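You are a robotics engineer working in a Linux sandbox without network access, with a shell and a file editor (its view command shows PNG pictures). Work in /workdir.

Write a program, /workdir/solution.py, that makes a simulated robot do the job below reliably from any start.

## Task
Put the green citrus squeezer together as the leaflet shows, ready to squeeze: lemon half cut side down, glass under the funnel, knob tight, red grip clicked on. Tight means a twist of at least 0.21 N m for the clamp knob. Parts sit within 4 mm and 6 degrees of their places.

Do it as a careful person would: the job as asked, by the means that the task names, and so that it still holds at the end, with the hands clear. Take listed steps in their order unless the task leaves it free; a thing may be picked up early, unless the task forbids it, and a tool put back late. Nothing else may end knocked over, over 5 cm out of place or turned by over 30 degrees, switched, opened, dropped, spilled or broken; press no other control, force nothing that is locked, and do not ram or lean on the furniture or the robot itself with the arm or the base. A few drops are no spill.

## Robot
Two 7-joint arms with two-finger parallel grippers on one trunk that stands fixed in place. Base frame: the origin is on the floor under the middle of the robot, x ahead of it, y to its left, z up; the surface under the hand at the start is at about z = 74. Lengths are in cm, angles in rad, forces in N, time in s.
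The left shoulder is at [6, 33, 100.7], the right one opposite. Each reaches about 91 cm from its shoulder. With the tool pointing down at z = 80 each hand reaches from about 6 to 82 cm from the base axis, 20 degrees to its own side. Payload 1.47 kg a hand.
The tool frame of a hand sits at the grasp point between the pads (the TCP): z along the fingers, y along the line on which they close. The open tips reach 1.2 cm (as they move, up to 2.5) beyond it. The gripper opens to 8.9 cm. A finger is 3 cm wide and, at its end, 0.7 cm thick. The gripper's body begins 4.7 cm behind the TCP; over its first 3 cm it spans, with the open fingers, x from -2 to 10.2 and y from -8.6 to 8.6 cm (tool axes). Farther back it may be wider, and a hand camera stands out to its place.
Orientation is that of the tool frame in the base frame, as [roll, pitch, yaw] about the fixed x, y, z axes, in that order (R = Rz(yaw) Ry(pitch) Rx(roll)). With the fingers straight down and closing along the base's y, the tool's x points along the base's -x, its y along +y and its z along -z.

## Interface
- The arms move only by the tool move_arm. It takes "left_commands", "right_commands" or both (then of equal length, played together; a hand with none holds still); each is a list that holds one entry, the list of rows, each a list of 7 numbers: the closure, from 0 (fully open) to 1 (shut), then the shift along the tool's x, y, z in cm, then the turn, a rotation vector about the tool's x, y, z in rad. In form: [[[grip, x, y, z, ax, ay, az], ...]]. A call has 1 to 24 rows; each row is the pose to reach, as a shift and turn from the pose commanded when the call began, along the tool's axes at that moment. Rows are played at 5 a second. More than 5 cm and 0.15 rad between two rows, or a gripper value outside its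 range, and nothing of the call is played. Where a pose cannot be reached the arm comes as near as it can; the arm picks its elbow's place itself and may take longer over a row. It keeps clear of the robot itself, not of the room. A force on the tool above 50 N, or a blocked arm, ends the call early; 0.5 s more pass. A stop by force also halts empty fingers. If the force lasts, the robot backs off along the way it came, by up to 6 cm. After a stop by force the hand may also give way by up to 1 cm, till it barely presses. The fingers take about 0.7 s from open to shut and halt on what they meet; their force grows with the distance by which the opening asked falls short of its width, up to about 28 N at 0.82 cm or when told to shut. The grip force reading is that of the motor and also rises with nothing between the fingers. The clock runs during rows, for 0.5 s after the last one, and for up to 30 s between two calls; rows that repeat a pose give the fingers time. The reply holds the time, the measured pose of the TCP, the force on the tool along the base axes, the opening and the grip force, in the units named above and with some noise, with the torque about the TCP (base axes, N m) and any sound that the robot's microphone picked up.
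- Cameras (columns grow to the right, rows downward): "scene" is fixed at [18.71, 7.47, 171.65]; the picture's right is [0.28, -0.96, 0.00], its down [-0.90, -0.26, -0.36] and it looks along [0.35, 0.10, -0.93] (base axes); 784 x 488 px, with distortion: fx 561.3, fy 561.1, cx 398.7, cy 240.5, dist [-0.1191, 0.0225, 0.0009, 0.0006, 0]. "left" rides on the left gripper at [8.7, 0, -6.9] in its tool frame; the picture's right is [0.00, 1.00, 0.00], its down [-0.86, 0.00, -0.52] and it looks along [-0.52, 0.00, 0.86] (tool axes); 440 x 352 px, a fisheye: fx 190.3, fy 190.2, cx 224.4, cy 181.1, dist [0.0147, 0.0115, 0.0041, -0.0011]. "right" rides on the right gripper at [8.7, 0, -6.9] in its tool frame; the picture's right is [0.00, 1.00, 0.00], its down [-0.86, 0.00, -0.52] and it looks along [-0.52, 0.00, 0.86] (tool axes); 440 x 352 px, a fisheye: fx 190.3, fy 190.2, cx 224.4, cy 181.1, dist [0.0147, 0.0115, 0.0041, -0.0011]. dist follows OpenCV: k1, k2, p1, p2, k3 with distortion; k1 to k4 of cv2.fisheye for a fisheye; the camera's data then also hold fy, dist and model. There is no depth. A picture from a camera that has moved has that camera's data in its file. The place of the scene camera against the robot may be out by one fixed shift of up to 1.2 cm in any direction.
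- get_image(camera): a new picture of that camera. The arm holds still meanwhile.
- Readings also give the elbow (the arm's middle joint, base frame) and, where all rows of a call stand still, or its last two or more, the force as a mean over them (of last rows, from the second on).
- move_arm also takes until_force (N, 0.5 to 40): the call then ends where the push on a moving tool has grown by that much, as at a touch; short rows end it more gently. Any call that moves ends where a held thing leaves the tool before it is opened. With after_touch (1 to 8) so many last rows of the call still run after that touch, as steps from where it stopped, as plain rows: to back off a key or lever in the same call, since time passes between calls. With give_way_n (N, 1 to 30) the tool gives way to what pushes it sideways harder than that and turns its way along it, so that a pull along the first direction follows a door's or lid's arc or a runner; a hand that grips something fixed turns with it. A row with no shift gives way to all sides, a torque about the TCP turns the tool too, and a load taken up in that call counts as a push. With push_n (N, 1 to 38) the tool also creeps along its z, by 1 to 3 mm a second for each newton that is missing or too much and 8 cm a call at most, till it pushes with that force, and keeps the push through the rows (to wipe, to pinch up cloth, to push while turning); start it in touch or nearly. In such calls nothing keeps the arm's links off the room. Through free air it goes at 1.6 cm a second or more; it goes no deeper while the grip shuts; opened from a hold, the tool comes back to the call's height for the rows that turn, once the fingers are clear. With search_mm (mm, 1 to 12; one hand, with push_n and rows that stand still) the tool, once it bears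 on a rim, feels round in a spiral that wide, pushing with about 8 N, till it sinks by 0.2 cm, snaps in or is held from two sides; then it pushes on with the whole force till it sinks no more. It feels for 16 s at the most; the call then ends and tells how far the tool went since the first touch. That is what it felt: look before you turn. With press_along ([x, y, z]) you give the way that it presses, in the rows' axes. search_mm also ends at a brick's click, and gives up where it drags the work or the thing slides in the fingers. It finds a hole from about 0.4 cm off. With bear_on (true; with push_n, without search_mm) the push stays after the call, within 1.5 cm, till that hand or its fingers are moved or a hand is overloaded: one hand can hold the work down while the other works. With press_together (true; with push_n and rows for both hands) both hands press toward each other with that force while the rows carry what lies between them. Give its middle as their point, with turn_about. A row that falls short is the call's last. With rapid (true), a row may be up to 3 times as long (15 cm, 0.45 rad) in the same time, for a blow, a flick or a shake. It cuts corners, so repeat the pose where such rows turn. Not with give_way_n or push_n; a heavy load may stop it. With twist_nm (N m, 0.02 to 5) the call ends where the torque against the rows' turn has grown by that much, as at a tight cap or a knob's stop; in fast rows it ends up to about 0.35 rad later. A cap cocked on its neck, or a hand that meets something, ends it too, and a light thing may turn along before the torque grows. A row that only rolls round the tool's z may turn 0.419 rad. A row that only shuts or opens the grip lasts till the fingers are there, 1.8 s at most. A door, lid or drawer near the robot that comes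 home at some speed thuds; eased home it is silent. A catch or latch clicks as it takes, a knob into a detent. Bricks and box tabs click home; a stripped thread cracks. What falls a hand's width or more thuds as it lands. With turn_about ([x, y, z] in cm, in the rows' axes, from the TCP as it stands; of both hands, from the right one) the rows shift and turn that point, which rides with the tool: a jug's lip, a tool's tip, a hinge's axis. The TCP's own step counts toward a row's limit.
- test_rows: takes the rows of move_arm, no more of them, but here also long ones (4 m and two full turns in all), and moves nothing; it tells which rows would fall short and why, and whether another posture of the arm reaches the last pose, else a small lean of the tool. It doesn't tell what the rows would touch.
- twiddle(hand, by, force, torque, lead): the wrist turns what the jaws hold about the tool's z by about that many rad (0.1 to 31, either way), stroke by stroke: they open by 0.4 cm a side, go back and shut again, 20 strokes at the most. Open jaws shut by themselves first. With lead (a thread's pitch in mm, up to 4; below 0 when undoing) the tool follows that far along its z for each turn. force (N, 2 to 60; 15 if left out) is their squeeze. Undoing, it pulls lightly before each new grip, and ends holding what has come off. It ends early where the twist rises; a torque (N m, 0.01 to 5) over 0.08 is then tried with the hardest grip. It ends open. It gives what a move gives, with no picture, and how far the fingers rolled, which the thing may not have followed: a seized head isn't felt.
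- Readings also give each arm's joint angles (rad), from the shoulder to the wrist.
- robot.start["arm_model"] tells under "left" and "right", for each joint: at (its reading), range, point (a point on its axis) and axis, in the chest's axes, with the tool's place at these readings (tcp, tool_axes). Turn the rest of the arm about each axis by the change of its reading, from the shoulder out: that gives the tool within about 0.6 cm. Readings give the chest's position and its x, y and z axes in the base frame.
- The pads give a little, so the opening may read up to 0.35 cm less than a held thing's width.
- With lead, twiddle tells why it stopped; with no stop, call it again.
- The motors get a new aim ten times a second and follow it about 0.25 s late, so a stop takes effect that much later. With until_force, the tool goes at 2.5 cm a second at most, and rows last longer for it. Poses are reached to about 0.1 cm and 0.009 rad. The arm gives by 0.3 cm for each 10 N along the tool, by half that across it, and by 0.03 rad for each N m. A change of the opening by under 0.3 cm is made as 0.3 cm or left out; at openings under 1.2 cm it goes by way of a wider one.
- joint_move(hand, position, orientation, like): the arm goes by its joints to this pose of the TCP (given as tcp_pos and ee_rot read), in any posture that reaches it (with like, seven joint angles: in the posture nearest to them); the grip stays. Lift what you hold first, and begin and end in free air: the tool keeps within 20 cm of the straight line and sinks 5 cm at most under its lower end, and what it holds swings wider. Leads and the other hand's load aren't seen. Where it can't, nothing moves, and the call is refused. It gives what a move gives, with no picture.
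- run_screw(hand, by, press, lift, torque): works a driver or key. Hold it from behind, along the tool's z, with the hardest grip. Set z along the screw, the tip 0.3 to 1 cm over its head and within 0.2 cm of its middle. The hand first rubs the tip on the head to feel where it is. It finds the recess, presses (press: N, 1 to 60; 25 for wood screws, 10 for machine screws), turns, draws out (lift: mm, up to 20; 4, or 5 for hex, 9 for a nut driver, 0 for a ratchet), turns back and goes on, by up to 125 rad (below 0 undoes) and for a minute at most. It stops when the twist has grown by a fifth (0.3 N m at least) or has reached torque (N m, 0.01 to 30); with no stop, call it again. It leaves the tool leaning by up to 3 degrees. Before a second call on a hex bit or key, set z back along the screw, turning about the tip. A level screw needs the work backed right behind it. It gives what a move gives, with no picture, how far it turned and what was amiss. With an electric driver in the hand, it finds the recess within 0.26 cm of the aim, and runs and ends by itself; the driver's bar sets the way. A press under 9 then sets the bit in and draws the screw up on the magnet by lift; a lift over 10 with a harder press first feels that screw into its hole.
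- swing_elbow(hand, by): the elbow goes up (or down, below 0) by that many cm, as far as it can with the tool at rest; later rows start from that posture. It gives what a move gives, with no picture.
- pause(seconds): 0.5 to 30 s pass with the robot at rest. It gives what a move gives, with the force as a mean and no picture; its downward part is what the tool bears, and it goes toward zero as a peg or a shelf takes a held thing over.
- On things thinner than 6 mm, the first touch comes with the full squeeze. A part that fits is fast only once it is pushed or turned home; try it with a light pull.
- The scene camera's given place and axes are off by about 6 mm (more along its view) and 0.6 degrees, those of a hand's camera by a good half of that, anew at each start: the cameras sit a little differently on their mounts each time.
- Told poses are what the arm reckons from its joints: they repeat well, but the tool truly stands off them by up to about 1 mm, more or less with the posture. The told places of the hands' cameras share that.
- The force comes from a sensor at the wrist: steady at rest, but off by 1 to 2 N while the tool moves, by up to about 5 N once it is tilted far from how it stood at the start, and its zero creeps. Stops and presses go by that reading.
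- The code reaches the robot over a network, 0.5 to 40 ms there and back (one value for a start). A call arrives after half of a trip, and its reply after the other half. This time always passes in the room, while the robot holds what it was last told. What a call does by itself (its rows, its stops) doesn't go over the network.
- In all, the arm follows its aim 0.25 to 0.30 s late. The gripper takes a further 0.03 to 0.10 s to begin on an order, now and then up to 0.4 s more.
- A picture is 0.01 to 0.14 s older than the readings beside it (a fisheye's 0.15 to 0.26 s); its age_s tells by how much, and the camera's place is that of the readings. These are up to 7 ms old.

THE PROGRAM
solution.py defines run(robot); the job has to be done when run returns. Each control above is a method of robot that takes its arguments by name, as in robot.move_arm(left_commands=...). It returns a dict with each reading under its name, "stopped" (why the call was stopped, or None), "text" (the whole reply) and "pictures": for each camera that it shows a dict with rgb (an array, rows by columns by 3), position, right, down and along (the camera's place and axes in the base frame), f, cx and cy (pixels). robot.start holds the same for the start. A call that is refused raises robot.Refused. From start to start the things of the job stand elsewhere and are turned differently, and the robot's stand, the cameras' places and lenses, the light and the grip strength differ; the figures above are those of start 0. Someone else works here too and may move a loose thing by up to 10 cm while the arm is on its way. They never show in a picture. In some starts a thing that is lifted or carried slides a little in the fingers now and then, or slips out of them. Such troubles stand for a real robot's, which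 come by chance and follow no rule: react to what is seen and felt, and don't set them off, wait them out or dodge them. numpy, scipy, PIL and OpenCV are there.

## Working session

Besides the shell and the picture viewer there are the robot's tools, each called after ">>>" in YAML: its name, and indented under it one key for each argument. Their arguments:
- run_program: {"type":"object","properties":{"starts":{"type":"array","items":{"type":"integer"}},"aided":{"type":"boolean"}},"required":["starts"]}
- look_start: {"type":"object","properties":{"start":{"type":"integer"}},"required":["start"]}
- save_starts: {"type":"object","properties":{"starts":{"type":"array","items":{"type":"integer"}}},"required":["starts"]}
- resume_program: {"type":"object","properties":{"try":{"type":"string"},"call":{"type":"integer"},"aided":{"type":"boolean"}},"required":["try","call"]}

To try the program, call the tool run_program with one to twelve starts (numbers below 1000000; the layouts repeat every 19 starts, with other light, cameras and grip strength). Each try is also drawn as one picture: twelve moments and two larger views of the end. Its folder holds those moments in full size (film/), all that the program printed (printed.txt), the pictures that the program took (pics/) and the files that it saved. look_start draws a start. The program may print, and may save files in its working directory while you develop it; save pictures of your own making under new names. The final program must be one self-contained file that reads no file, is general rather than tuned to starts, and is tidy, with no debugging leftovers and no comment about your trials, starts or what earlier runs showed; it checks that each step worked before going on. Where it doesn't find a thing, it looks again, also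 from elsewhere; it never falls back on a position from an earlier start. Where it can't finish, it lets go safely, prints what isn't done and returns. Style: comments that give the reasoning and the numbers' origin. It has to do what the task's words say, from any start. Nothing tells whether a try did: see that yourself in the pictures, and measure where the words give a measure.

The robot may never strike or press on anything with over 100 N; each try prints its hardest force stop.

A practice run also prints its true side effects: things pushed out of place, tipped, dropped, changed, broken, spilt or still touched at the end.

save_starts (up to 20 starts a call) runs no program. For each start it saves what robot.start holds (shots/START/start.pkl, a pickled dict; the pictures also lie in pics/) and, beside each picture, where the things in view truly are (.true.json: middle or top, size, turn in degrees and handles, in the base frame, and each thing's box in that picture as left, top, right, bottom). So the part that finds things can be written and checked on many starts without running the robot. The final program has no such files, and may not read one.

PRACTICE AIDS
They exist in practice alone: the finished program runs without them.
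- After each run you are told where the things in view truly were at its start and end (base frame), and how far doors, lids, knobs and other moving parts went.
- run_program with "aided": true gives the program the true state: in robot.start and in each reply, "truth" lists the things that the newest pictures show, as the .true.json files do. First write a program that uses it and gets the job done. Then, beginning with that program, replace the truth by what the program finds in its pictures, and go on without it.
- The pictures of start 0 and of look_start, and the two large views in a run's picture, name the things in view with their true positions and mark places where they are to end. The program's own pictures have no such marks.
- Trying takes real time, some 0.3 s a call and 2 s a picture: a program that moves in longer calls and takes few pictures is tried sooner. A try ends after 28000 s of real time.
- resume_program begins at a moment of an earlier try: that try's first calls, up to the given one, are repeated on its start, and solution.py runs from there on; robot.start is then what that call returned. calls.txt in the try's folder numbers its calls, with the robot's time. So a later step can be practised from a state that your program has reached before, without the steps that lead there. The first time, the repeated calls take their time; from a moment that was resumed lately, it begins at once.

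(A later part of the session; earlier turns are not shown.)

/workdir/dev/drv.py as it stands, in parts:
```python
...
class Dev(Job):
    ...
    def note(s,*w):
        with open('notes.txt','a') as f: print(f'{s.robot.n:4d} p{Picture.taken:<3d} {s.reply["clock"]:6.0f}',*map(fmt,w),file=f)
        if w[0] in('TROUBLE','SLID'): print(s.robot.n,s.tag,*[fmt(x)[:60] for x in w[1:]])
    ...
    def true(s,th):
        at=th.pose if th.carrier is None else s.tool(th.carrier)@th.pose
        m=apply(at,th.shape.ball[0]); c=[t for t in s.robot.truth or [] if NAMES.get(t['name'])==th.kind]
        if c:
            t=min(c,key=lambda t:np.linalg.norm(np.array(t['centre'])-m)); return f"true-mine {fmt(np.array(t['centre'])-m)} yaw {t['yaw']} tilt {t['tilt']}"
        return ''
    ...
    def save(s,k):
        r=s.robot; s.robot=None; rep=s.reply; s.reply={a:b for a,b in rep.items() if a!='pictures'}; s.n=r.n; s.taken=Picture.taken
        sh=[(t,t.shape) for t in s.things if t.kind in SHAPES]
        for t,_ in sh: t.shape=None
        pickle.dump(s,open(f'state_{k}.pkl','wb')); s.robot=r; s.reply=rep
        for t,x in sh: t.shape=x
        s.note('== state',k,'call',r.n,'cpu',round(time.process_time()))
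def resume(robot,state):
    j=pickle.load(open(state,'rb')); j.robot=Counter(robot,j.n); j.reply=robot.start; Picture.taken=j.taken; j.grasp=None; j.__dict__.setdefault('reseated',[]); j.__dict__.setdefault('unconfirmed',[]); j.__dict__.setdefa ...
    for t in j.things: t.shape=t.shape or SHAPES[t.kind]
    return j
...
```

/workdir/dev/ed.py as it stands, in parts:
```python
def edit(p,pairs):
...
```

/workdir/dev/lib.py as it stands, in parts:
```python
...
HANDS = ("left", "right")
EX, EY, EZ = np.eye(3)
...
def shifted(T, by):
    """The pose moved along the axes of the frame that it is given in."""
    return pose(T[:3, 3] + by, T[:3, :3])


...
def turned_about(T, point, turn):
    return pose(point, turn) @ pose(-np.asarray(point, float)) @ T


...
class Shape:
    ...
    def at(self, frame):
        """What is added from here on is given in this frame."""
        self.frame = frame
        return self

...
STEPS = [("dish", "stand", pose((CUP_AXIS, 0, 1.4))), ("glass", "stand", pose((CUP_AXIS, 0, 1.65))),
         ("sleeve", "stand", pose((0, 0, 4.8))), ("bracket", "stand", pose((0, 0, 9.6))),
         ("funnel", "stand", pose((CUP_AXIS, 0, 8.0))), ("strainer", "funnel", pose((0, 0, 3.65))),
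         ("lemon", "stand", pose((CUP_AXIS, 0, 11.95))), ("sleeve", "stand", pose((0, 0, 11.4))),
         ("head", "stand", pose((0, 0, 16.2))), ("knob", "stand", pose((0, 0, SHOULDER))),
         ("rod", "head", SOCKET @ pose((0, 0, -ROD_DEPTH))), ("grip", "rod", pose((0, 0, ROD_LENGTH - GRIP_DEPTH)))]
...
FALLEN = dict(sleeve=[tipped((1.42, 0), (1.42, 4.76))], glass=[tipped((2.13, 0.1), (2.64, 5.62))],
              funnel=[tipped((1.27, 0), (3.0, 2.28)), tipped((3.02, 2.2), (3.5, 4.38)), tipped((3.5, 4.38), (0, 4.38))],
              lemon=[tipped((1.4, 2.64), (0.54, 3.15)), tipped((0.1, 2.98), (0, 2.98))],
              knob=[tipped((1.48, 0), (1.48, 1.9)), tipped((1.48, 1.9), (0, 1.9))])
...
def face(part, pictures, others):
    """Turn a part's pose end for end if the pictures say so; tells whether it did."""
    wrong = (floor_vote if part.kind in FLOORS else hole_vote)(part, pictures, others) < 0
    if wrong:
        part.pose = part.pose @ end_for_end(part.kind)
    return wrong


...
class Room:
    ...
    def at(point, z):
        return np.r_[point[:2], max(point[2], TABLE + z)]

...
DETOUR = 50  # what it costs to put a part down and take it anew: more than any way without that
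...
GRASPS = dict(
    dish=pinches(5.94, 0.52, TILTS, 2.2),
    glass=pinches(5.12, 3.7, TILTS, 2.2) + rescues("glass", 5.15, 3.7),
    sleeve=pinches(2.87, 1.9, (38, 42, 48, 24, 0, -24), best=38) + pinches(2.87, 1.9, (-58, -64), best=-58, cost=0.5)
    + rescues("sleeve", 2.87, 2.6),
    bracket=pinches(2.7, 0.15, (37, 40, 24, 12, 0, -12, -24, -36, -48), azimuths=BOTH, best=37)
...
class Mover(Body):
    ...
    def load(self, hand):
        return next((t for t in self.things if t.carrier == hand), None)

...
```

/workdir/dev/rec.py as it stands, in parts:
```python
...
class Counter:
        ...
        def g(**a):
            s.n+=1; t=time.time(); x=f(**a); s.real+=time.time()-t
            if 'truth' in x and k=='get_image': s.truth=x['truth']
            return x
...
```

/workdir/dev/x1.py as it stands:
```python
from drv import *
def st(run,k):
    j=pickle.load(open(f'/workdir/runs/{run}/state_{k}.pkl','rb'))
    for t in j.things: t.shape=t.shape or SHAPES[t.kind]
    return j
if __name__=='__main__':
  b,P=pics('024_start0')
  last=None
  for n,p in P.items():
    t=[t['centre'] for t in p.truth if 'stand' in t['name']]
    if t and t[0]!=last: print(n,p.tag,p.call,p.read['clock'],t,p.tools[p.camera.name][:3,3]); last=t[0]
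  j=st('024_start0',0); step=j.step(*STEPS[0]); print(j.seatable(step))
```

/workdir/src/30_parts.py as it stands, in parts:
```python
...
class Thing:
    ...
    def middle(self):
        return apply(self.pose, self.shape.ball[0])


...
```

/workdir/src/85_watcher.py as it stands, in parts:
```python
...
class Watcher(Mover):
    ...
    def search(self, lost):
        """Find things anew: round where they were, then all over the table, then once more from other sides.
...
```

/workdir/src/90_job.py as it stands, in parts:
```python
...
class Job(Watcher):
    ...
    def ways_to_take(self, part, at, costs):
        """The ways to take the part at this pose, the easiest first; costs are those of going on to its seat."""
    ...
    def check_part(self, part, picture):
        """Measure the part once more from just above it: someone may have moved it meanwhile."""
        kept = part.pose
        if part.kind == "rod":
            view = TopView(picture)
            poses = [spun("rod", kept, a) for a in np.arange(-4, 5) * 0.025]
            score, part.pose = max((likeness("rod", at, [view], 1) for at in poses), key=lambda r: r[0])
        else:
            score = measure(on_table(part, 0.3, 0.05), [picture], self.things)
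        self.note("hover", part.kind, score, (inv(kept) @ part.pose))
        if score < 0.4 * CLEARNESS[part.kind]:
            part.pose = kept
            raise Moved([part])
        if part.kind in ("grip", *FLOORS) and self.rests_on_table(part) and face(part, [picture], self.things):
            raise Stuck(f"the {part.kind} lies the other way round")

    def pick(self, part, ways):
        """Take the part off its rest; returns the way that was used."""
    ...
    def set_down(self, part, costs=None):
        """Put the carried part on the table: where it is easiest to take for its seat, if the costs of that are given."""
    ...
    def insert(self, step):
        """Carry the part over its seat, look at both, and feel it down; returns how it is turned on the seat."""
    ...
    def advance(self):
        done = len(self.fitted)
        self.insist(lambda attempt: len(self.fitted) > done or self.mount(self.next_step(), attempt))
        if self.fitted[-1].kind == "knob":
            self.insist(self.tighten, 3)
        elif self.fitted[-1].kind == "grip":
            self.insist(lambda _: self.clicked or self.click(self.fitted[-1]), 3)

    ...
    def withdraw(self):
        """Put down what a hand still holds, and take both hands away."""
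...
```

```bash
cd /workdir && cat src/55_grasps.py; cat dev/stub.py dev/mk.sh dev/res.sh; cat dev/drv.py
```

```text
# ---------------------------------------------------------------- grasps

DETOUR = 50  # what it costs to put a part down and take it anew: more than any way without that


class Grasp:
    """A tool pose in the frame of a part that rests so, its width there, the spare opening, and the grasp's cost."""

    def __init__(self, rest, at, width, spare, cost):
        self.up, self.at, self.width, self.cost = rest[2, :3], inv(rest) @ at, width, cost
        self.opening = min(FULL_GAP, width + spare)


def pinches(width, low, tilts, spare=1.8, azimuths=(0,), cost=0.0, best=0, rest=np.eye(4), along=0.0):
    """Grasps across a part's axis, leaning by each of tilts (degrees), with the lowest finger corner at height low."""
    found = []
    for azimuth, degrees in product(azimuths, tilts):
        tilt = np.radians(degrees)
        R = pointing(azimuth, tilt)
        # A leaning finger is set forward, so that its low corner comes near the part's axis.
        tip = np.r_[apply(rest, along * EZ)[:2], low + FINGER_HALF_WIDTH * abs(np.sin(tilt))]
        tcp = tip + heading(azimuth) * 0.8 * np.sin(tilt) - R[:, 2] * tip_reach(width)
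        found.append(Grasp(rest, pose(tcp, R), width, spare, cost + abs(degrees - best) / 30))
    return found


def rescues(kind, width, along):
    """Grasps that stand a fallen part up again: the nearer they come from its top, the more they can turn it."""
    found = []
    for rest in FALLEN[kind]:
        low = max(0.3, apply(rest, along * EZ)[2] - 1.3)
        found += pinches(width, low, (-60, -50, -36, 0, 26, 38), 1.8, BOTH, rest=rest, along=along)
    for grasp in found:
        grasp.cost = DETOUR + 10 * angle_between(grasp.at[:3, 2], -EZ)
    return found


TILTS = (-60, -48, -36, -30, -24, -18, -12, 0, 8, 16, 24, 28, 32, 36, 40, 50)
EVEN_TILTS = (-54, -45, *range(-36, 37, 6))
BOTH = (0, np.pi)
ROD_HOLD = 7.6  # on the long end; a rod that lies the other way round has its collar there
# Parts that go down the column are held so far from the side that the palm passes it:
# at 38 degrees with the camera on the low side, at 58 with the camera on the high side.
# The lemon is taken low and upright, where the pads meet its steepest part; high only to get it out of the strainer.
# The widths are those that the jaws read.
GRASPS = dict(
    dish=pinches(5.94, 0.52, TILTS, 2.2) + rescues("dish", 5.86, 0.6),
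    glass=pinches(5.12, 3.7, TILTS, 2.2) + rescues("glass", 5.15, 3.7),
    sleeve=pinches(2.87, 1.9, (38, 42, 48, 24, 0, -24), best=38) + pinches(2.87, 1.9, (-58, -64), best=-58, cost=0.5)
    + rescues("sleeve", 2.87, 2.6),
    bracket=pinches(2.7, 0.15, (37, 40, 24, 12, 0, -12, -24, -36, -48), azimuths=BOTH, best=37)
    + pinches(2.7, 0.15, (-58,), azimuths=BOTH, best=-58, cost=0.5),
    funnel=pinches(7.02, 3.6, TILTS, 1.8) + rescues("funnel", 7.02, 4.1),
    strainer=pinches(6.23, 0.75, TILTS, 2.0) + rescues("strainer", 6.23, 0.8),
    lemon=pinches(4.76, 0.08, (0,), 2.3) + pinches(4.66, 0.08, (-8, -4, 4, 8), 2.4, cost=1)
    + pinches(4.55, 0.08, [t for t in TILTS if abs(t) > 8], 2.5, cost=2)
    + pinches(3.85, 1.55, (0, 12, 24), 2.0, cost=6) + rescues("lemon", 4.8, 0.2),
    head=pinches(2.7, 3.0, EVEN_TILTS, 1.4, BOTH),
    knob=pinches(3.1, 0.45, (0, 12, 24, 36), 2.0) + pinches(3.1, 0.45, (-12, -24, -36, -48), 2.0, cost=2)
    + rescues("knob", 3.1, 1.0),
    rod=pinches(1.0, 0.12, EVEN_TILTS, 2.2, BOTH, rest=LYING["rod"], along=ROD_HOLD),
    grip=pinches(2.37, 0.3, EVEN_TILTS, 2.0, BOTH, rest=LYING["grip"], along=3.4))


def rod_skew(angle):
    """The turn of the lying rod about the upright through the place where it is held."""
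    lying = LYING["rod"]
    return inv(lying) @ turned_about(lying, apply(lying, (0, 0, ROD_HOLD)), EZ * angle)


ROUND = [yawed(k * np.pi / 12) for k in range(24)]


def pick_turns(kind, at):
    """The turns that leave a part as it was where it lies, each with the wider opening that it needs."""
    if kind == "rod":  # too far off to be taken square, it is taken askew and swings into line as the jaws shut
        return [(rod_skew(a), 4 * abs(a)) for a in (0, -0.4, 0.4, -0.75, 0.75)]
    if on_end(at):
        turns = ROUND if kind in ROUND_KINDS else ROUND[::3] if kind == "knob" else ROUND[:1]
    else:
        turns = ROUND[:1] + [end_for_end("sleeve")] * (kind == "sleeve")
    return [(turn, 0) for turn in turns]


# Flat parts fall onto their bottoms from a lean: the radius there, and angles short of those at which they balance.
LEANS = dict(lemon=(2.44, [52]), dish=(2.7, [66, 72]), strainer=(3.07, [66, 72]))


def puttings(kind):
    """How a part can be put down, the best way first: its pose as it is let go of, and as it then lies.

    Where the fingers stand out beyond the part, it falls the last cm.
    """
    (usual, *fallen), (radius, leans) = rests(kind), LEANS.get(kind, (0, []))
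    leaning = [turned_about(usual, sign * radius * EX, sign * np.radians(lean) * EY) for lean in leans for sign in (1, -1)]
    ways = [(at, usual) for at in [usual] + leaning] + [(at, at) for at in fallen]
    return [(shifted(put, height * EZ), lies) for put, lies in ways for height in (0.3, 1.2)]


def run_lengths(cycle):
    """For each entry of a closed ring of flags, how many set ones stand in an unbroken row with it."""
    labels = ndimage.label(np.tile(cycle, 3))[0]
    return np.bincount(labels)[labels][len(cycle):-len(cycle)] * cycle


SEAT_TURNS = dict(bracket=ROUND[:1], head=ROUND[:1])

# How far above its seat a part is when it begins to mate, and when the fingers can take it no farther:
# they don't fit into the strainer beside the lemon, and the knob stops on the first thread.
LEAD_IN = dict(dish=0.45, glass=1.3, funnel=3.4, strainer=0.8, lemon=1.5, knob=STUD_TOP - SHOULDER,
               rod=ROD_DEPTH, grip=GRIP_DEPTH)
STOP_SHORT = dict(lemon=1.47, strainer=0.1, knob=0.7, grip=0.2)
HOVER = 6.5  # from this far back the open fingers clear the part that they are to take


class Step:
    def __init__(self, part, host, place):
        self.part, self.host, self.place = part, host, place
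        self.lead = LEAD_IN.get(part.kind, STUD_TOP - place[2, 3])
        self.short = STOP_SHORT.get(part.kind, 0.0)
        self.turns = SEAT_TURNS.get(part.kind, ROUND)

    @property
    def seat(self):
        return self.host.pose @ self.place

    def tool_at(self, height, turn, hold):
        """The tool's pose with the part this far above its seat; hold is the tool's pose in the part's frame."""
        return self.seat @ turn @ pose((0, 0, height)) @ hold

    def stops(self, turn, hold):
        """Tool poses with the part in, let go of, half-way in and over its seat."""
        inserted = self.tool_at(self.short, turn, hold)
        return [inserted, backed(inserted, 3)] + [self.tool_at(f * (self.lead + 1.5), turn, hold) for f in (0.5, 1)]


def backed(T, by):
    return T @ pose((0, 0, -by))


def ease(arm, rest, stops, room, gap):
    """Cost of having the tool at each row's poses in turn: 0 with room to spare, inf where it can't be done."""
    stops = np.array(stops)
    cost = np.full(len(stops), np.inf)
    alive = np.flatnonzero(np.linalg.norm(apply_each(stops[:, 0], (0, 0, -15)) - arm.shoulder, axis=1) < 84)
    if not len(alive):
        return cost
    Q, error = arm.solve(stops[alive, 0], rest)
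    total = np.zeros(len(alive))
    for k in range(stops.shape[1]):
        if k:
            Q, error = arm.track(Q, stops[alive, k], 5)
        slack = arm.room(Q)
        keep = (error < 0.08) & (slack > 0.05)
        alive, Q, total, slack = alive[keep], Q[keep], total[keep], slack[keep]
        if not len(alive):
            return cost
        clear = room.clearance(*arm.balls(Q, gap))
        here = 3 * ((1 - np.minimum(slack / 0.6, 1)) ** 2 + (slack < 0.09) + (1 - np.minimum(clear / 1.2, 1)) ** 2)
        total = np.maximum(total, here + 0.04 * ((Q - rest)[:, :6] ** 2).sum(1))
        alive, Q, total = alive[clear > 0.05], Q[clear > 0.05], total[clear > 0.05]
        if not len(alive):
            return cost
    cost[alive] = total
    return cost


def apply_each(poses, point):
    return poses[:, :3, :3] @ np.array(point, float) + poses[:, :3, 3]


def pick_stops(tool):
    return [tool, backed(tool, HOVER), shifted(tool, 4 * EZ)]
import os
os.environ['OMP_NUM_THREADS']=os.environ['OPENBLAS_NUM_THREADS']='1'
import sys; sys.path.insert(0,'/workdir/dev')
from drv import *
def run(robot): go(robot)
#!/bin/bash
cd /workdir; cat src/*.py > dev/lib.py
#!/bin/bash
# res.sh RUN k upto : solution.py resumes from that state
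cd /workdir; dev/mk.sh
cat > solution.py <<EOT
import os
os.environ['OMP_NUM_THREADS']=os.environ['OPENBLAS_NUM_THREADS']='1'
import sys; sys.path.insert(0,'/workdir/dev')
from drv import *
def run(robot): go(robot,'/workdir/runs/$1/state_$2.pkl',$3)
EOT
grep "== state $2 " runs/$1/notes.txt
from rec import *
import traceback,os
Picture.taken=0
def fmt(x):
    if isinstance(x,np.ndarray) and x.shape==(4,4): return '['+' '.join('%.2f'%v for v in x[:3,3])+' | '+' '.join('%.1f'%v for v in np.degrees(rotvec(x[:3,:3])))+']'
    if isinstance(x,np.ndarray) and x.ndim: return '['+' '.join('%.2f'%v for v in x.ravel())+']'
    if isinstance(x,(float,np.floating,np.ndarray)): return '%.2f'%x
    return str(x)
class Dev(Job):
    tag=''
    def note(s,*w):
        with open('notes.txt','a') as f: print(f'{s.robot.n:4d} p{Picture.taken:<3d} {s.reply["clock"]:6.0f}',*map(fmt,w),file=f)
        if w[0] in('TROUBLE','SLID'): print(s.robot.n,s.tag,*[fmt(x)[:60] for x in w[1:]])
    def do(s,c,**a):
        r=super().do(c,**a)
        ex={k:v for k,v in r.items() if not k.startswith(('left_','right_','chest')) and k not in('text','pictures','truth','clock','arm_model') and v and 'joints allow' not in k}
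        if ex: s.note('     >>',c,str(ex)[:260])
        return r
    def snap(s,n):
        p=super().snap(n); p.number=Picture.taken=Picture.taken+1; e=entry(s,p,s.tag); e['fix']={h:s.cameras[h].fix for h in HANDS}; e['n']=p.number; e['call']=s.robot.n
        with open('pics.pkl','ab') as f: pickle.dump(e,f)
        return p
    def true(s,th):
        at=th.pose if th.carrier is None else s.tool(th.carrier)@th.pose
        m=apply(at,th.shape.ball[0]); c=[t for t in s.robot.truth or [] if NAMES.get(t['name'])==th.kind]
        if c:
            t=min(c,key=lambda t:np.linalg.norm(np.array(t['centre'])-m)); return f"true-mine {fmt(np.array(t['centre'])-m)} yaw {t['yaw']} tilt {t['tilt']}"
        return ''
    def check_hold(s,part,p):
        try: super().check_hold(part,p)
        finally: s.note('      ',s.true(part))
    def check_part(s,part,p):
        try: super().check_part(part,p)
        finally: s.note('      ',s.true(part))
    def check_seated(s,part,p):
        try: return super().check_seated(part,p)
        finally: s.note('      ',s.true(part),'| stand',s.true(s.stand))
    def reach_for(s,part,ways):
        w=super().reach_for(part,ways); h,g=w.hand,w.grasp; T=s.tool(h); s.note('reach',part.kind,h,GRASPS[part.kind].index(g),len(ways),T[:3,3],'tilt',np.degrees(np.arccos(-T[2,2])),'cost',w.cost); return w
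    def save(s,k):
        r=s.robot; s.robot=None; rep=s.reply; s.reply={a:b for a,b in rep.items() if a!='pictures'}; s.n=r.n; s.taken=Picture.taken
        sh=[(t,t.shape) for t in s.things if t.kind in SHAPES]
        for t,_ in sh: t.shape=None
        pickle.dump(s,open(f'state_{k}.pkl','wb')); s.robot=r; s.reply=rep
        for t,x in sh: t.shape=x
        s.note('== state',k,'call',r.n,'cpu',round(time.process_time()))
def resume(robot,state):
    j=pickle.load(open(state,'rb')); j.robot=Counter(robot,j.n); j.reply=robot.start; Picture.taken=j.taken; j.grasp=None; j.__dict__.setdefault('reseated',[]); j.__dict__.setdefault('unconfirmed',[]); j.__dict__.setdefault('tight',False); j.__dict__.setdefault('vain_searches',0)
    for t in j.things: t.shape=t.shape or SHAPES[t.kind]
    return j
def go(robot,state=None,upto=12):
    j=resume(robot,state) if state else Dev(Counter(robot))
    pickle.dump({k:v for k,v in robot.start.items() if k!='pictures'},open('start.pkl','wb'))
    try:
        if not state:
            j.tag='survey'; j.survey(); j.note('found',*[t.kind for t in j.things]); j.save(0)
        for k in range(len(j.fitted),upto):
            j.tag=f'{k}{STEPS[k][0]}'; j.advance(); j.save(k+1)
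        j.withdraw()
        print('DONE' if not j.undone() else j.undone()[:2],j.reply['clock'],'cpu',round(time.process_time()))
    except Stuck as e: print('STUCK',j.tag,j.robot.n,e); j.withdraw()
    except Exception: print('CRASH',j.tag,j.robot.n,traceback.format_exc()[-700:])
def pics(run):
    d=f'/workdir/runs/{run}/'
    class R: start=pickle.load(open(d+'start.pkl','rb'))
    b=Mover(R); P={}
    with open(d+'pics.pkl','rb') as f:
        while True:
            try: e=pickle.load(f)
            except EOFError: break
            b.reply=e['read']; cam=Camera(e['cam']); cam.fix=e['fix'].get(e['cam'],np.eye(4))
            p=Picture(e['pic'],cam,{h:b.tool(h) for h in HANDS},{h:b.gap(h) for h in HANDS},{h:b.whole_arm(h) for h in HANDS})
            p.tag=e['tag']; p.truth=e['truth']; p.read=e['read']; p.things=[Thing(*t) for t in e['things']]; p.loads=[t for t in p.things if t.carrier]; p.call=e['call']; P[e['n']]=p
    return b,P
class Dropper(Dev):
    drops=()
    def do(s,c,**a):
        if c=='move_arm':
            for h in HANDS:
                rows=a.get(h+'_commands'); p=s.load(h)
                if rows and p and p.kind in s.drops and len(rows[0])>=10 and 'until_force' not in a:
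                    s.drops.remove(p.kind); rows=rows[0]; k=int(s.rng.integers(3,min(12,len(rows)-3)))
                    a[h+'_commands']=[[r if i<k else [max(0,1-(s.grasp.width+0.8)/FULL_GAP)]+r[1:] for i,r in enumerate(rows[:k+2])]]
                    r=super().do(c,**a); s.note('DROP',p.kind,k,s.tool(h)[:3,3]); s.reply[h+'_gripper_force']=0; return r
        return super().do(c,**a)
    def truth_of(s,kind):
        return [(t['centre'],t['yaw'],t['tilt']) for t in s.robot.truth or [] if NAMES.get(t['name'])==kind]
def drop_test(robot,kinds):
    j=Dropper(Counter(robot)); j.drops=list(kinds); j.rng=np.random.default_rng(int(time.time()*1e3)%10000)
    pickle.dump({k:v for k,v in robot.start.items() if k!='pictures'},open('start.pkl','wb'))
    j.tag='survey'; j.survey(); j.note('found',*[t.kind for t in j.things]); j.save(0)
    for n,kind in enumerate(kinds):
        j.tag='drop '+kind
        try:
            part=[t for t in j.loose if t.kind==kind][0]
            host,place=[(h,p) for k,h,p in STEPS if k==kind][0]
            step=Step(part,j.stand,place if host=='stand' else pose((CUP_AXIS,0,11.65)))
            j.fetch(step); h=part.carrier
            cost=j.seat_costs(step,h,[inv(part.pose)],j.grasp.width)[0]
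            j.travel(h,[step.tool_at(step.lead+1.5,step.turns[i],inv(part.pose)) for i in np.argsort(cost)[:3]])
            j.set_down(part); print(kind,'not dropped')
        except Slipped:
            at=part.middle; ps=list(j.closer_views([at],30)); tr=j.truth_of(kind)
            j.note('LANDED',kind,at,tr); print(kind,round(at[2]-74),[(t[0][2],t[2]) for t in tr],end='; ')
            j.things.remove(part); j.see_clutter(ps+list(j.overviews()))
        except Exception as e: print(kind,'ERR',repr(e)[:60],end='; ')
    j.withdraw()
def again(robot,state,upto=12):
    """survey afresh from a resumed moment"""
    j=resume(robot,state); j.closure=dict.fromkeys(HANDS,0.0); j.rise(); j.fitted=[]
    st=pickle.load(open(os.path.dirname(state)+'/start.pkl','rb')); pickle.dump(st,open('start.pkl','wb'))
    for c in j.cameras.values(): c.fix=np.eye(4)
    try:
        j.tag='survey'; j.survey(); j.note('found',*[t.kind for t in j.things]); j.save(0)
        for k in range(upto):
            j.tag=f'{k}{STEPS[k][0]}'; j.advance(); j.save(k+1)
        j.withdraw(); print('DONE' if not j.undone() else j.undone()[:2],j.reply['clock'],'cpu',round(time.process_time()))
    except Stuck as e: print('STUCK',j.tag,j.robot.n,e); j.withdraw()
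    except Exception: print('CRASH',j.tag,j.robot.n,traceback.format_exc()[-700:])
```

```bash
cd /workdir && cat dev/ed.py && python3 - <<'E'
import sys; sys.path.insert(0,'dev')
from ed import edit
edit('src/90_job.py',[('''        if part.kind in ("grip", *FLOORS) and self.rests_on_table(part) and face(part, [picture], self.things):''',
'''        if part.kind in ("grip", *FLOORS) and part.middle[2] < TABLE + 1.6 and face(part, [picture], self.things):''')])
E
dev/res.sh 045_start102 5 6; cat solution.py; grep -n "TROUBLE\|hover\|faced" runs/045_start102/notes.txt | sed -n 1,60p | cut -c1-200; cat dev/g1.py
```

```text
def edit(p,pairs):
    p='/workdir/'+p; s=open(p).read()
    for a,b in pairs:
        if isinstance(a,tuple):
            i=s.index(a[0]); k=s.index(a[1],i) if a[1] else len(s); s=s[:i]+b+s[k:]
        else:
            assert s.count(a)==1,(p,s.count(a),a); s=s.replace(a,b)
    open(p,'w').write(s)
 260 p63     629 == state 5 call 260 cpu 87
import os
os.environ['OMP_NUM_THREADS']=os.environ['OPENBLAS_NUM_THREADS']='1'
import sys; sys.path.insert(0,'/workdir/dev')
from drv import *
def run(robot): go(robot,'/workdir/runs/045_start102/state_5.pkl',6)
1:  24 p7       56 TROUBLE the stand not where expected
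6:  89 p30     253 hover dish 0.76 [0.02 0.01 0.04 | 0.0 0.0 0.0]
26: 113 p35     291 hover glass 0.62 [0.02 0.10 -0.00 | 0.0 -0.0 -0.0]
41: 135 p40     341 hover sleeve 0.81 [0.01 -0.01 0.03 | -0.0 -0.0 -0.0]
58: 157 p45     389 hover bracket 0.61 [0.16 -0.10 0.03 | 0.0 -0.0 0.1]
90: 199 p53     475 hover funnel 0.66 [0.03 -0.03 -0.03 | -0.0 -0.0 0.0]
97: 213 p55     514 TROUBLE the left hand can't leave the table None []
102: 219 p55     539 TROUBLE the left hand can't leave the table None []
105: 227 p56     563 hover funnel 0.62 [-0.00 -0.06 -0.01 | 0.0 0.0 0.0]
111: 237 p58     580 TROUBLE no way for the left hand None []
115: 244 p59     603 hover funnel 0.60 [-0.04 0.03 0.01 | -0.0 0.0 0.0]
130: 269 p66     654 hover strainer 0.74 [0.01 -0.01 0.03 | -0.0 0.0 -0.0]
139: 280 p68     674 TROUBLE no way for the left hand None []
144: 294 p71     714 hover strainer 0.72 [0.10 0.08 0.01 | 0.0 0.0 0.0]
150: 305 p73     737 TROUBLE the strainer not where expected None ['thud']
153: 318 p78     772 hover strainer 0.39 [-0.11 -0.18 0.06 | -0.0 0.0 0.0]
155: 318 p78     772 TROUBLE the strainer not where expected None ['thud']
158: 333 p83     815 hover strainer 0.48 [-0.17 -0.05 0.02 | 0.0 0.0 -0.0]
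178: 367 p90     882 hover lemon 0.81 [-0.11 0.03 -0.01 | -0.0 0.0 -0.0]
193: 487 p133   1183 hover sleeve 0.75 [0.03 0.05 0.04 | -0.0 -0.0 -0.0]
216: 524 p143   1276 hover head 0.60 [-0.05 0.10 -0.03 | 0.0 -0.0 0.1]
235: 548 p148   1317 hover knob 0.74 [0.05 0.01 -0.01 | 0.0 0.0 1.0]
296: 719 p176   1624 hover rod 0.75 [-0.01 0.23 0.24 | 1.4 -0.0 0.0]
312: 745 p183   1675 hover grip 0.57 [0.02 0.01 0.08 | 0.9 0.0 -0.0]
from x1 import *
import glob,os,re
out={'dish':[],'strainer':[]}
for d in sorted(sum((glob.glob(f'/workdir/runs/{p}_*') for p in sys.argv[1:]),[])):
    if not os.path.exists(d+'/pics.pkl'): continue
    hv=[(int(m[1]),m[2]) for m in re.finditer(r' p(\d+) +\d+ hover (dish|strainer)',open(d+'/notes.txt').read())]
    if not hv: continue
    b,P=pics(os.path.basename(d))
    for n,k in hv:
        p=P[n]; t=[t for t in p.things if t.kind==k][0]
        sc=measure(on_table(t,0.3,0.05),[p],p.things); tr=[x['tilt'] for x in p.truth or [] if NAMES.get(x['name'])==k]
        out[k].append('%.2f/%.2f%s'%(floor_vote(t,[p],p.things),sc,'' if tr==[0] else f'({tr})'))
for k in out: print(k,*sorted(out[k]))
```

>>> resume_program:
  try: "045_start102"
  call: 305
  aided: true

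```text
start 102: the program ran to its end; ended at 966 s after 85 calls; force stops 0; side effects: none; picture: runs/051_start102/film.png
truly, at the start (base frame, cm): squeezer stand middle [65.0, 16.5, 85.8], turned 85.0 degrees; drip dish middle [36.9, 29.6, 74.7], turned 174.0 degrees; juice glass middle [37.5, 48.1, 76.8], turned -103.0 degrees; spacer sleeve middle [44.9, 11.3, 76.4], turned 56.0 degrees; spacer sleeve middle [67.1, 28.6, 76.4], turned 8.0 degrees; funnel bracket middle [61.7, 46.0, 74.9], turned 125.0 degrees; juice funnel middle [46.8, 28.6, 76.2], turned 89.0 degrees; round strainer middle [46.3, 3.1, 74.8], turned -107.0 degrees; small lemon half middle [69.1, 0.3, 75.7], turned -122.0 degrees; squeezer head middle [36.6, -20.4, 78.1], turned 24.0 degrees; lever rod middle [56.2, -8.1, 74.7], turned 71.0 degrees; clamp knob middle [39.0, -8.3, 75.0], turned 64.0 degrees; lever grip middle [45.7, -6.7, 75.2], turned -60.0 degrees; crank knob middle [41.2, 60.5, 75.6], turned -90.0 degrees; crown nut middle [50.2, 60.5, 74.8], turned -90.0 degrees
truly, at the end (base frame, cm): squeezer stand middle [58.6, 21.9, 85.8], turned 88.0 degrees; drip dish middle [60.1, 21.8, 76.1], turned -174.0 degrees; juice glass middle [60.0, 21.8, 78.5], turned 75.0 degrees; spacer sleeve middle [44.9, 11.3, 76.4], turned 56.0 degrees; spacer sleeve middle [53.9, 22.1, 81.2], turned 5.0 degrees; funnel bracket middle [58.3, 21.9, 84.4], turned 88.0 degrees; juice funnel middle [60.1, 21.8, 84.2], turned 71.0 degrees; round strainer middle [60.2, 21.8, 86.6], turned 91.0 degrees; small lemon half middle [69.1, 0.3, 75.7], turned -122.0 degrees; squeezer head middle [36.6, -20.4, 78.1], turned 24.0 degrees; lever rod middle [56.2, -8.1, 74.7],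 turned 71.0 degrees; clamp knob middle [39.0, -8.3, 75.0], turned 64.0 degrees; lever grip middle [45.7, -6.7, 75.2], turned -60.0 degrees; crank knob middle [41.2, 60.5, 75.6], turned -90.0 degrees; crown nut middle [50.2, 60.5, 74.8], turned -90.0 degrees; mill paddle middle [40.2, 71.0, 78.7], turned -90.0 degrees
274 5strainer the strainer not where expected None []
['lemon not fitted', 'sleeve not fitted'] 965.7 cpu 9
```

```bash
cd /workdir && cut -c1-220 runs/051_start102/notes.txt; tail -5 runs/051_start102/printed.txt; cat dev/rec.py | head -40
```

```text
 271 p65     782 host funnel 2 0.66 [-0.19 0.12 0.06 | 1.9 1.2 0.0]
 273 p65     790 reach strainer left 8 16 [47.43 3.11 83.44] tilt 7.91 cost 1.14
 274 p66     790 hover strainer 0.04 [-0.22 -0.21 0.00 | -0.0 0.0 -0.0]
 274 p66     790        true-mine [-5.53 48.68 -0.06] yaw -88.0 tilt 0
 274 p66     790 TROUBLE the strainer not where expected None []
 299 p74     857 faced [40.75 51.72 74.00 | 0.0 0.0 -0.0]
 306 p76     880 host funnel 2 0.67 [0.01 0.00 -0.01 | 0.0 0.4 0.0]
 308 p76     889 reach strainer left 8 8 [41.68 52.26 83.40] tilt 8.31 cost 1.11
 309 p77     889 hover strainer 0.74 [-0.01 0.12 0.05 | -0.0 0.0 -0.0]
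 309 p77     889        true-mine [0.06 -0.04 -0.10] yaw -88.0 tilt 0
 313 p77     897 closed strainer 6.15 27.40
 317 p79     900 hold 152.38 156.36 [0.00 -0.00 0.01 | -0.1 0.3 0.0] [0.01 0.00 0.01]
 317 p79     900        true-mine [0.07 -0.00 -0.06] yaw -87.0 tilt 0
 320 p80     910 hold 139.58 150.70 [0.03 -0.00 -0.05 | 0.0 -0.3 -0.0] [0.02 -0.00 -0.05]
 320 p80     910        true-mine [-0.01 -0.06 0.01] yaw 91.0 tilt 2
 320 p80     910 stand 0.44 0.68 293.32 [-0.11 -0.05 -0.00]
 324 p80     914 eased [0.02 0.07 0.75 | 0.2 -0.2 -15.3] 0.20 [0.05 -0.02 -0.00]
 325 p80     915 eased [0.04 0.02 0.63 | 0.2 -0.2 -15.3] 0.00 [0.00 -0.03 -0.00]
 326 p80     916 eased [0.05 0.02 0.53 | 0.2 -0.2 -15.3] -0.10 [0.06 -0.01 0.01]
 327 p80     917 eased [0.05 0.04 0.40 | 0.2 -0.2 -15.3] -0.10 [0.02 -0.01 -0.00]
 328 p80     918 eased [0.04 0.03 0.26 | 0.2 -0.2 -15.3] 0.10 [0.01 0.01 -0.00]
 329 p80     919 eased [0.01 0.04 0.16 | 0.2 -0.2 -15.3] -0.10 [0.02 0.01 -0.00]
 330 p80     920 eased [0.04 0.03 0.08 | 0.1 -0.3 -15.3] 0.70 [0.01 -0.01 0.00]
 331 p80     922 eased [0.04 0.02 0.06 | 0.1 -0.2 -15.3] 3.40 [0.00 0.09 -0.01]
 334 p81     925 seated 1 0.74 [-0.07 -0.02 0.21] 2.51
 342 p83     954 seated 3 0.74 [-0.03 0.01 0.14] 2.17
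 342 p83     954        true-mine [0.02 0.07 0.06] yaw 91.0 tilt 2 | stand true-mine [-0.10 0.07 -0.22] yaw 88.0 tilt 0
 342 p83     954 == state 6 call 342 cpu 9
274 5strainer the strainer not where expected None []
['lemon not fitted', 'sleeve not fitted'] 965.7 cpu 9
from aid import *
class Counter:
    def __init__(s,r,n=0): s.r=r; s.n=n; s.start=r.start; s.Refused=r.Refused; s.truth=r.start.get('truth'); s.real=0
    def __getattr__(s,k):
        f=getattr(s.r,k)
        def g(**a):
            s.n+=1; t=time.time(); x=f(**a); s.real+=time.time()-t
            if 'truth' in x and k=='get_image': s.truth=x['truth']
            return x
        return g
def entry(b,p,tag=''):
    return dict(tag=tag,cam=p.camera.name,pic=p.data,read={k:v for k,v in b.reply.items() if k not in('pictures','arm_model','text','truth')},truth=b.robot.truth,things=[(t.kind,t.pose.copy(),t.carrier) for t in b.things if t.kind in SHAPES])
def load(run):
    d=pickle.load(open(f'/workdir/runs/{run}/log.pkl','rb'))
    class R: start=d['start']
    b=Mover(R); P=[]
    for e in [e for e in d['log'] if e['cam']!='scene']:
        b.reply=e['read']
        p=Picture(e['pic'],b.cameras[e['cam']],{h:b.tool(h) for h in HANDS},{h:b.gap(h) for h in HANDS},{h:b.whole_arm(h) for h in HANDS})
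        p.tag=e['tag']; p.truth=e['truth']; p.read=e['read']; p.things=[Thing(*t) for t in e['things']]; p.extra=e.get('extra'); P.append(p)
    b.truth=[]
    for t in [t for p in P for t in p.truth or []]:
        if not any(u['name']==t['name'] and np.linalg.norm(np.subtract(u['centre'],t['centre']))<1 for u in b.truth): b.truth.append(t)
    return b,P
SURVEY=['021_start0','021_start1']+[f'022_start{s}' for s in range(21,33)]+[f'023_start{s}' for s in range(33,38)]
```

```bash
cd /workdir && cat dev/aid.py | head -30; cat >> dev/drv.py <<'E'
def flip_test(robot,state,kind,upto):
    import lib
    j=resume(robot,state); pickle.dump(pickle.load(open(os.path.dirname(state)+'/start.pkl','rb')),open('start.pkl','wb')); j.tag='flip'
    part=[t for t in j.loose if t.kind==kind][0]
    costs={h:[0 if g.at[2,2]>-0.7 and g.cost<DETOUR else 1e3 for g in GRASPS[kind]] for h in HANDS}
    j.pick(part,[w for w in j.ways_to_take(part,part.pose,costs) if w.cost<100][:8])
    keep=lib.puttings; flipped=FALLEN[kind][0]; r=LEANS[kind][0]
    lib.puttings=lambda k:[(shifted(turned_about(flipped,s*r*EX,s*np.radians(a)*EY),h*EZ),flipped) for a in (66,72) for s in (1,-1) for h in (0.3,1.2)]
    j.set_down(part); lib.puttings=keep
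    j.search([part]); j.note('after flip',part.pose,j.true(part)); j.save(20)
    for k in range(len(j.fitted),upto):
        j.tag=f'{k}{STEPS[k][0]}'; j.advance(); j.save(k+1)
    j.withdraw(); print('END',j.reply['clock'])
E
ls runs | tail -20; grep "== state [05] " runs/045_start10[0134]/notes.txt
```

```text
import sys; sys.path[:0]=['/workdir/dev','/workdir']
from lib import *
NAMES={'squeezer stand':'stand','drip dish':'dish','juice glass':'glass','spacer sleeve':'sleeve','funnel bracket':'bracket','juice funnel':'funnel','round strainer':'strainer','small lemon half':'lemon','squeezer head':'head','lever rod':'rod','clamp knob':'knob','lever grip':'grip'}
BACK=dict(stand=(4.7,0),bracket=(4.38,0),head=(3.9,0.55))
def resting(kind,x,y,yaw): return yawed(yaw,(x,y,TABLE)) @ LYING.get(kind,np.eye(4))
def conv(t):
    k=NAMES[t['name']]; x,y,z=t['centre']; a=np.radians(t['yaw']-90)
    if k in BACK:
        b,dy=BACK[k]; o=np.array([x,y,0])-b*heading(a)-dy*heading(a+np.pi/2)
        return Thing(k,resting(k,o[0],o[1],a))
    if k=='rod':
        a=np.radians(t['yaw']+180); o=np.array([x,y,0])-1.9*heading(a)
        return Thing(k,resting(k,o[0],o[1],a))
    return Thing(k,resting(k,x,y,a))
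def board(xc,yc):
    return np.array([(xc-9.7+.4*z,yc+y,TABLE+z) for z in np.arange(0,27,1.2) for y in np.arange(-21,21.1,1.2)])
def world(T):
    things=[conv(t) for t in T if t['name'] in NAMES]; pts=[np.zeros((0,3))]; wall=94
    for t in T:
        if t['name'] in NAMES: continue
        if 'citrus' in t['name']: pts.append(board(*t['centre'][:2])); wall=t['centre'][0]+9.7
        elif 'leaflet' not in t['name']:
            r=max(t['size'][:2] if t['tilt']<45 else t['size'])/2
            s=Shape(1,.8).lathe([(r,0),(r,t['foot_top_z'][1]-74)]); pts.append(s.skin+[*t['centre'][:2],74])
    return things,np.vstack(pts),wall
import pickle,time
from vt import rect,sheet,lab,proj
def load_log(fn,s):
    st=pickle.load(open(f'/workdir/shots/{s}/start.pkl','rb'))
    class R: start=st
038_start94
038_start98
039_start94
040_start94
041_start81
042_start98
043_start81
044_start81
045_start100
045_start101
045_start102
045_start103
045_start104
045_start105
046_start100
047_start105
048_start102
049_start102
050_start102
051_start102
runs/045_start100/notes.txt:  60 p21     174 == state 0 call 60 cpu 36
runs/045_start100/notes.txt: 198 p51     480 == state 5 call 198 cpu 50
runs/045_start101/notes.txt:  82 p25     237 == state 0 call 82 cpu 52
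runs/045_start101/notes.txt: 224 p56     556 == state 5 call 224 cpu 63
runs/045_start103/notes.txt:  71 p22     208 == state 0 call 71 cpu 35
runs/045_start103/notes.txt: 187 p47     436 == state 5 call 187 cpu 43
runs/045_start104/notes.txt:  52 p16     154 == state 0 call 52 cpu 31
runs/045_start104/notes.txt: 167 p43     391 == state 5 call 167 cpu 41
```

```bash
cd /workdir && dev/mk.sh; cat > solution.py <<'E'
import os
os.environ['OMP_NUM_THREADS']=os.environ['OPENBLAS_NUM_THREADS']='1'
import sys; sys.path.insert(0,'/workdir/dev')
from drv import *
def run(robot): flip_test(robot,'/workdir/runs/045_start104/state_5.pkl','strainer',7)
E
```

```text
(no output)
```

>>> resume_program:
  try: "045_start104"
  call: 167
  aided: true

```text
start 104: the program crashed; ended at 416 s after 12 calls; force stops 0; side effects: squeezer strainer is still touched; picture: runs/052_start104/film.png
truly, at the start (base frame, cm): squeezer stand middle [52.0, -1.9, 85.8], turned 168.0 degrees; drip dish middle [37.5, -4.0, 74.7], turned -37.0 degrees; juice glass middle [46.8, 13.3, 76.8], turned -68.0 degrees; spacer sleeve middle [62.0, -20.6, 76.4], turned 133.0 degrees; spacer sleeve middle [48.5, 27.6, 76.4], turned -171.0 degrees; funnel bracket middle [67.4, 14.2, 74.9], turned 179.0 degrees; juice funnel middle [67.3, 0.9, 76.2], turned 132.0 degrees; round strainer middle [60.9, -37.3, 74.8], turned 137.0 degrees; small lemon half middle [41.3, -38.1, 75.7], turned 76.0 degrees; squeezer head middle [46.9, -26.2, 78.1], turned -66.0 degrees; lever rod middle [70.3, -25.6, 74.7], turned 98.0 degrees; clamp knob middle [40.7, -14.3, 75.0], turned 113.0 degrees; lever grip middle [64.4, -8.2, 75.2], turned -82.0 degrees; crank knob middle [41.2, 40.5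, 75.6], turned -90.0 degrees; crown nut middle [50.2, 40.5, 74.8], turned -90.0 degrees; thumb nut middle [50.2, 47.0, 74.6], turned -90.0 degrees
truly, at the end (base frame, cm): squeezer stand middle [52.0, -1.9, 85.8], turned 168.0 degrees; drip dish middle [52.3, -0.4, 76.1], turned -169.0 degrees; juice glass middle [52.3, -0.3, 78.5], turned -146.0 degrees; spacer sleeve middle [51.1, -6.5, 81.2], turned 107.0 degrees; spacer sleeve middle [48.5, 27.6, 76.4], turned -171.0 degrees; funnel bracket middle [51.9, -2.2, 84.4], turned 168.0 degrees; juice funnel middle [52.3, -0.4, 84.2], turned 74.0 degrees; round strainer middle [36.6, -49.2, 105.6], turned 116.0 degrees; small lemon half middle [41.3, -38.1, 75.7], turned 76.0 degrees; squeezer head middle [46.9, -26.2, 78.1], turned -66.0 degrees; lever rod middle [70.3, -25.6, 74.7], turned 98.0 degrees; clamp knob middle [40.7, -14.3, 75.0], turned 113.0 degrees; lever grip middle [64.4, -8.2, 75.2], turned -82.0 degrees; mill paddle middle [40.2, 51.0, 78.7], turned -90.0 degrees; crank knob middle [41.2, 40.5, 75.6], turned -90.0 degrees; thumb nut middle [50.2, 52.5, 74.6], turned -90.0 degrees
Traceback (most recent call last):
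  File "solution.py", line 5, in run
    def run(robot): flip_test(robot,'/workdir/runs/045_start104/state_5.pkl','strainer',7)
                    ~~~~~~~~~^^^^^^^^^^^^^^^^^^^^^^^^^^^^^^^^^^^^^^^^^^^^^^^^^^^^^^^^^^^^^
  File "/workdir/dev/drv.py", line 128, in flip_test
    j.set_down(part); lib.puttings=keep
    ~~~~~~~~~~^^^^^^
  File "/workdir/dev/lib.py", line 2237, in set_down
    goal = self.travel(hand, goals)
  File "/workdir/dev/lib.py", line 1677, in travel
    raise NoWay(f"no way for the {hand} hand")
lib.NoWay: no way for the right hand
```

```bash
cd /workdir && cut -c1-220 runs/052_start104/notes.txt | grep -v eased; tail -5 runs/052_start104/printed.txt
```

```text
 169 p43     400 reach strainer right 1 4 [60.98 -31.47 81.68] tilt 48.13 cost 1.71
 170 p44     400 hover strainer 0.68 [0.03 0.11 -0.02 | -0.0 0.0 -0.0]
 170 p44     400        true-mine [-0.12 -0.17 -0.08] yaw 137.0 tilt 0
 170 p44     400   near lemon 0.93 38.06
 170 p44     400   near head 0.76 125.64
 170 p44     400   near rod 0.00 0.00
 174 p44     408 closed strainer 6.21 27.70
 178 p46     411 hold 150.77 155.27 [-0.08 -0.00 -0.02 | 0.0 0.9 0.0] [-0.04 -0.00 0.00]
 178 p46     411        true-mine [0.05 -0.09 -0.02] yaw 137.0 tilt 0
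  File "/workdir/dev/lib.py", line 2237, in set_down
    goal = self.travel(hand, goals)
  File "/workdir/dev/lib.py", line 1677, in travel
    raise NoWay(f"no way for the {hand} hand")
lib.NoWay: no way for the right hand
```

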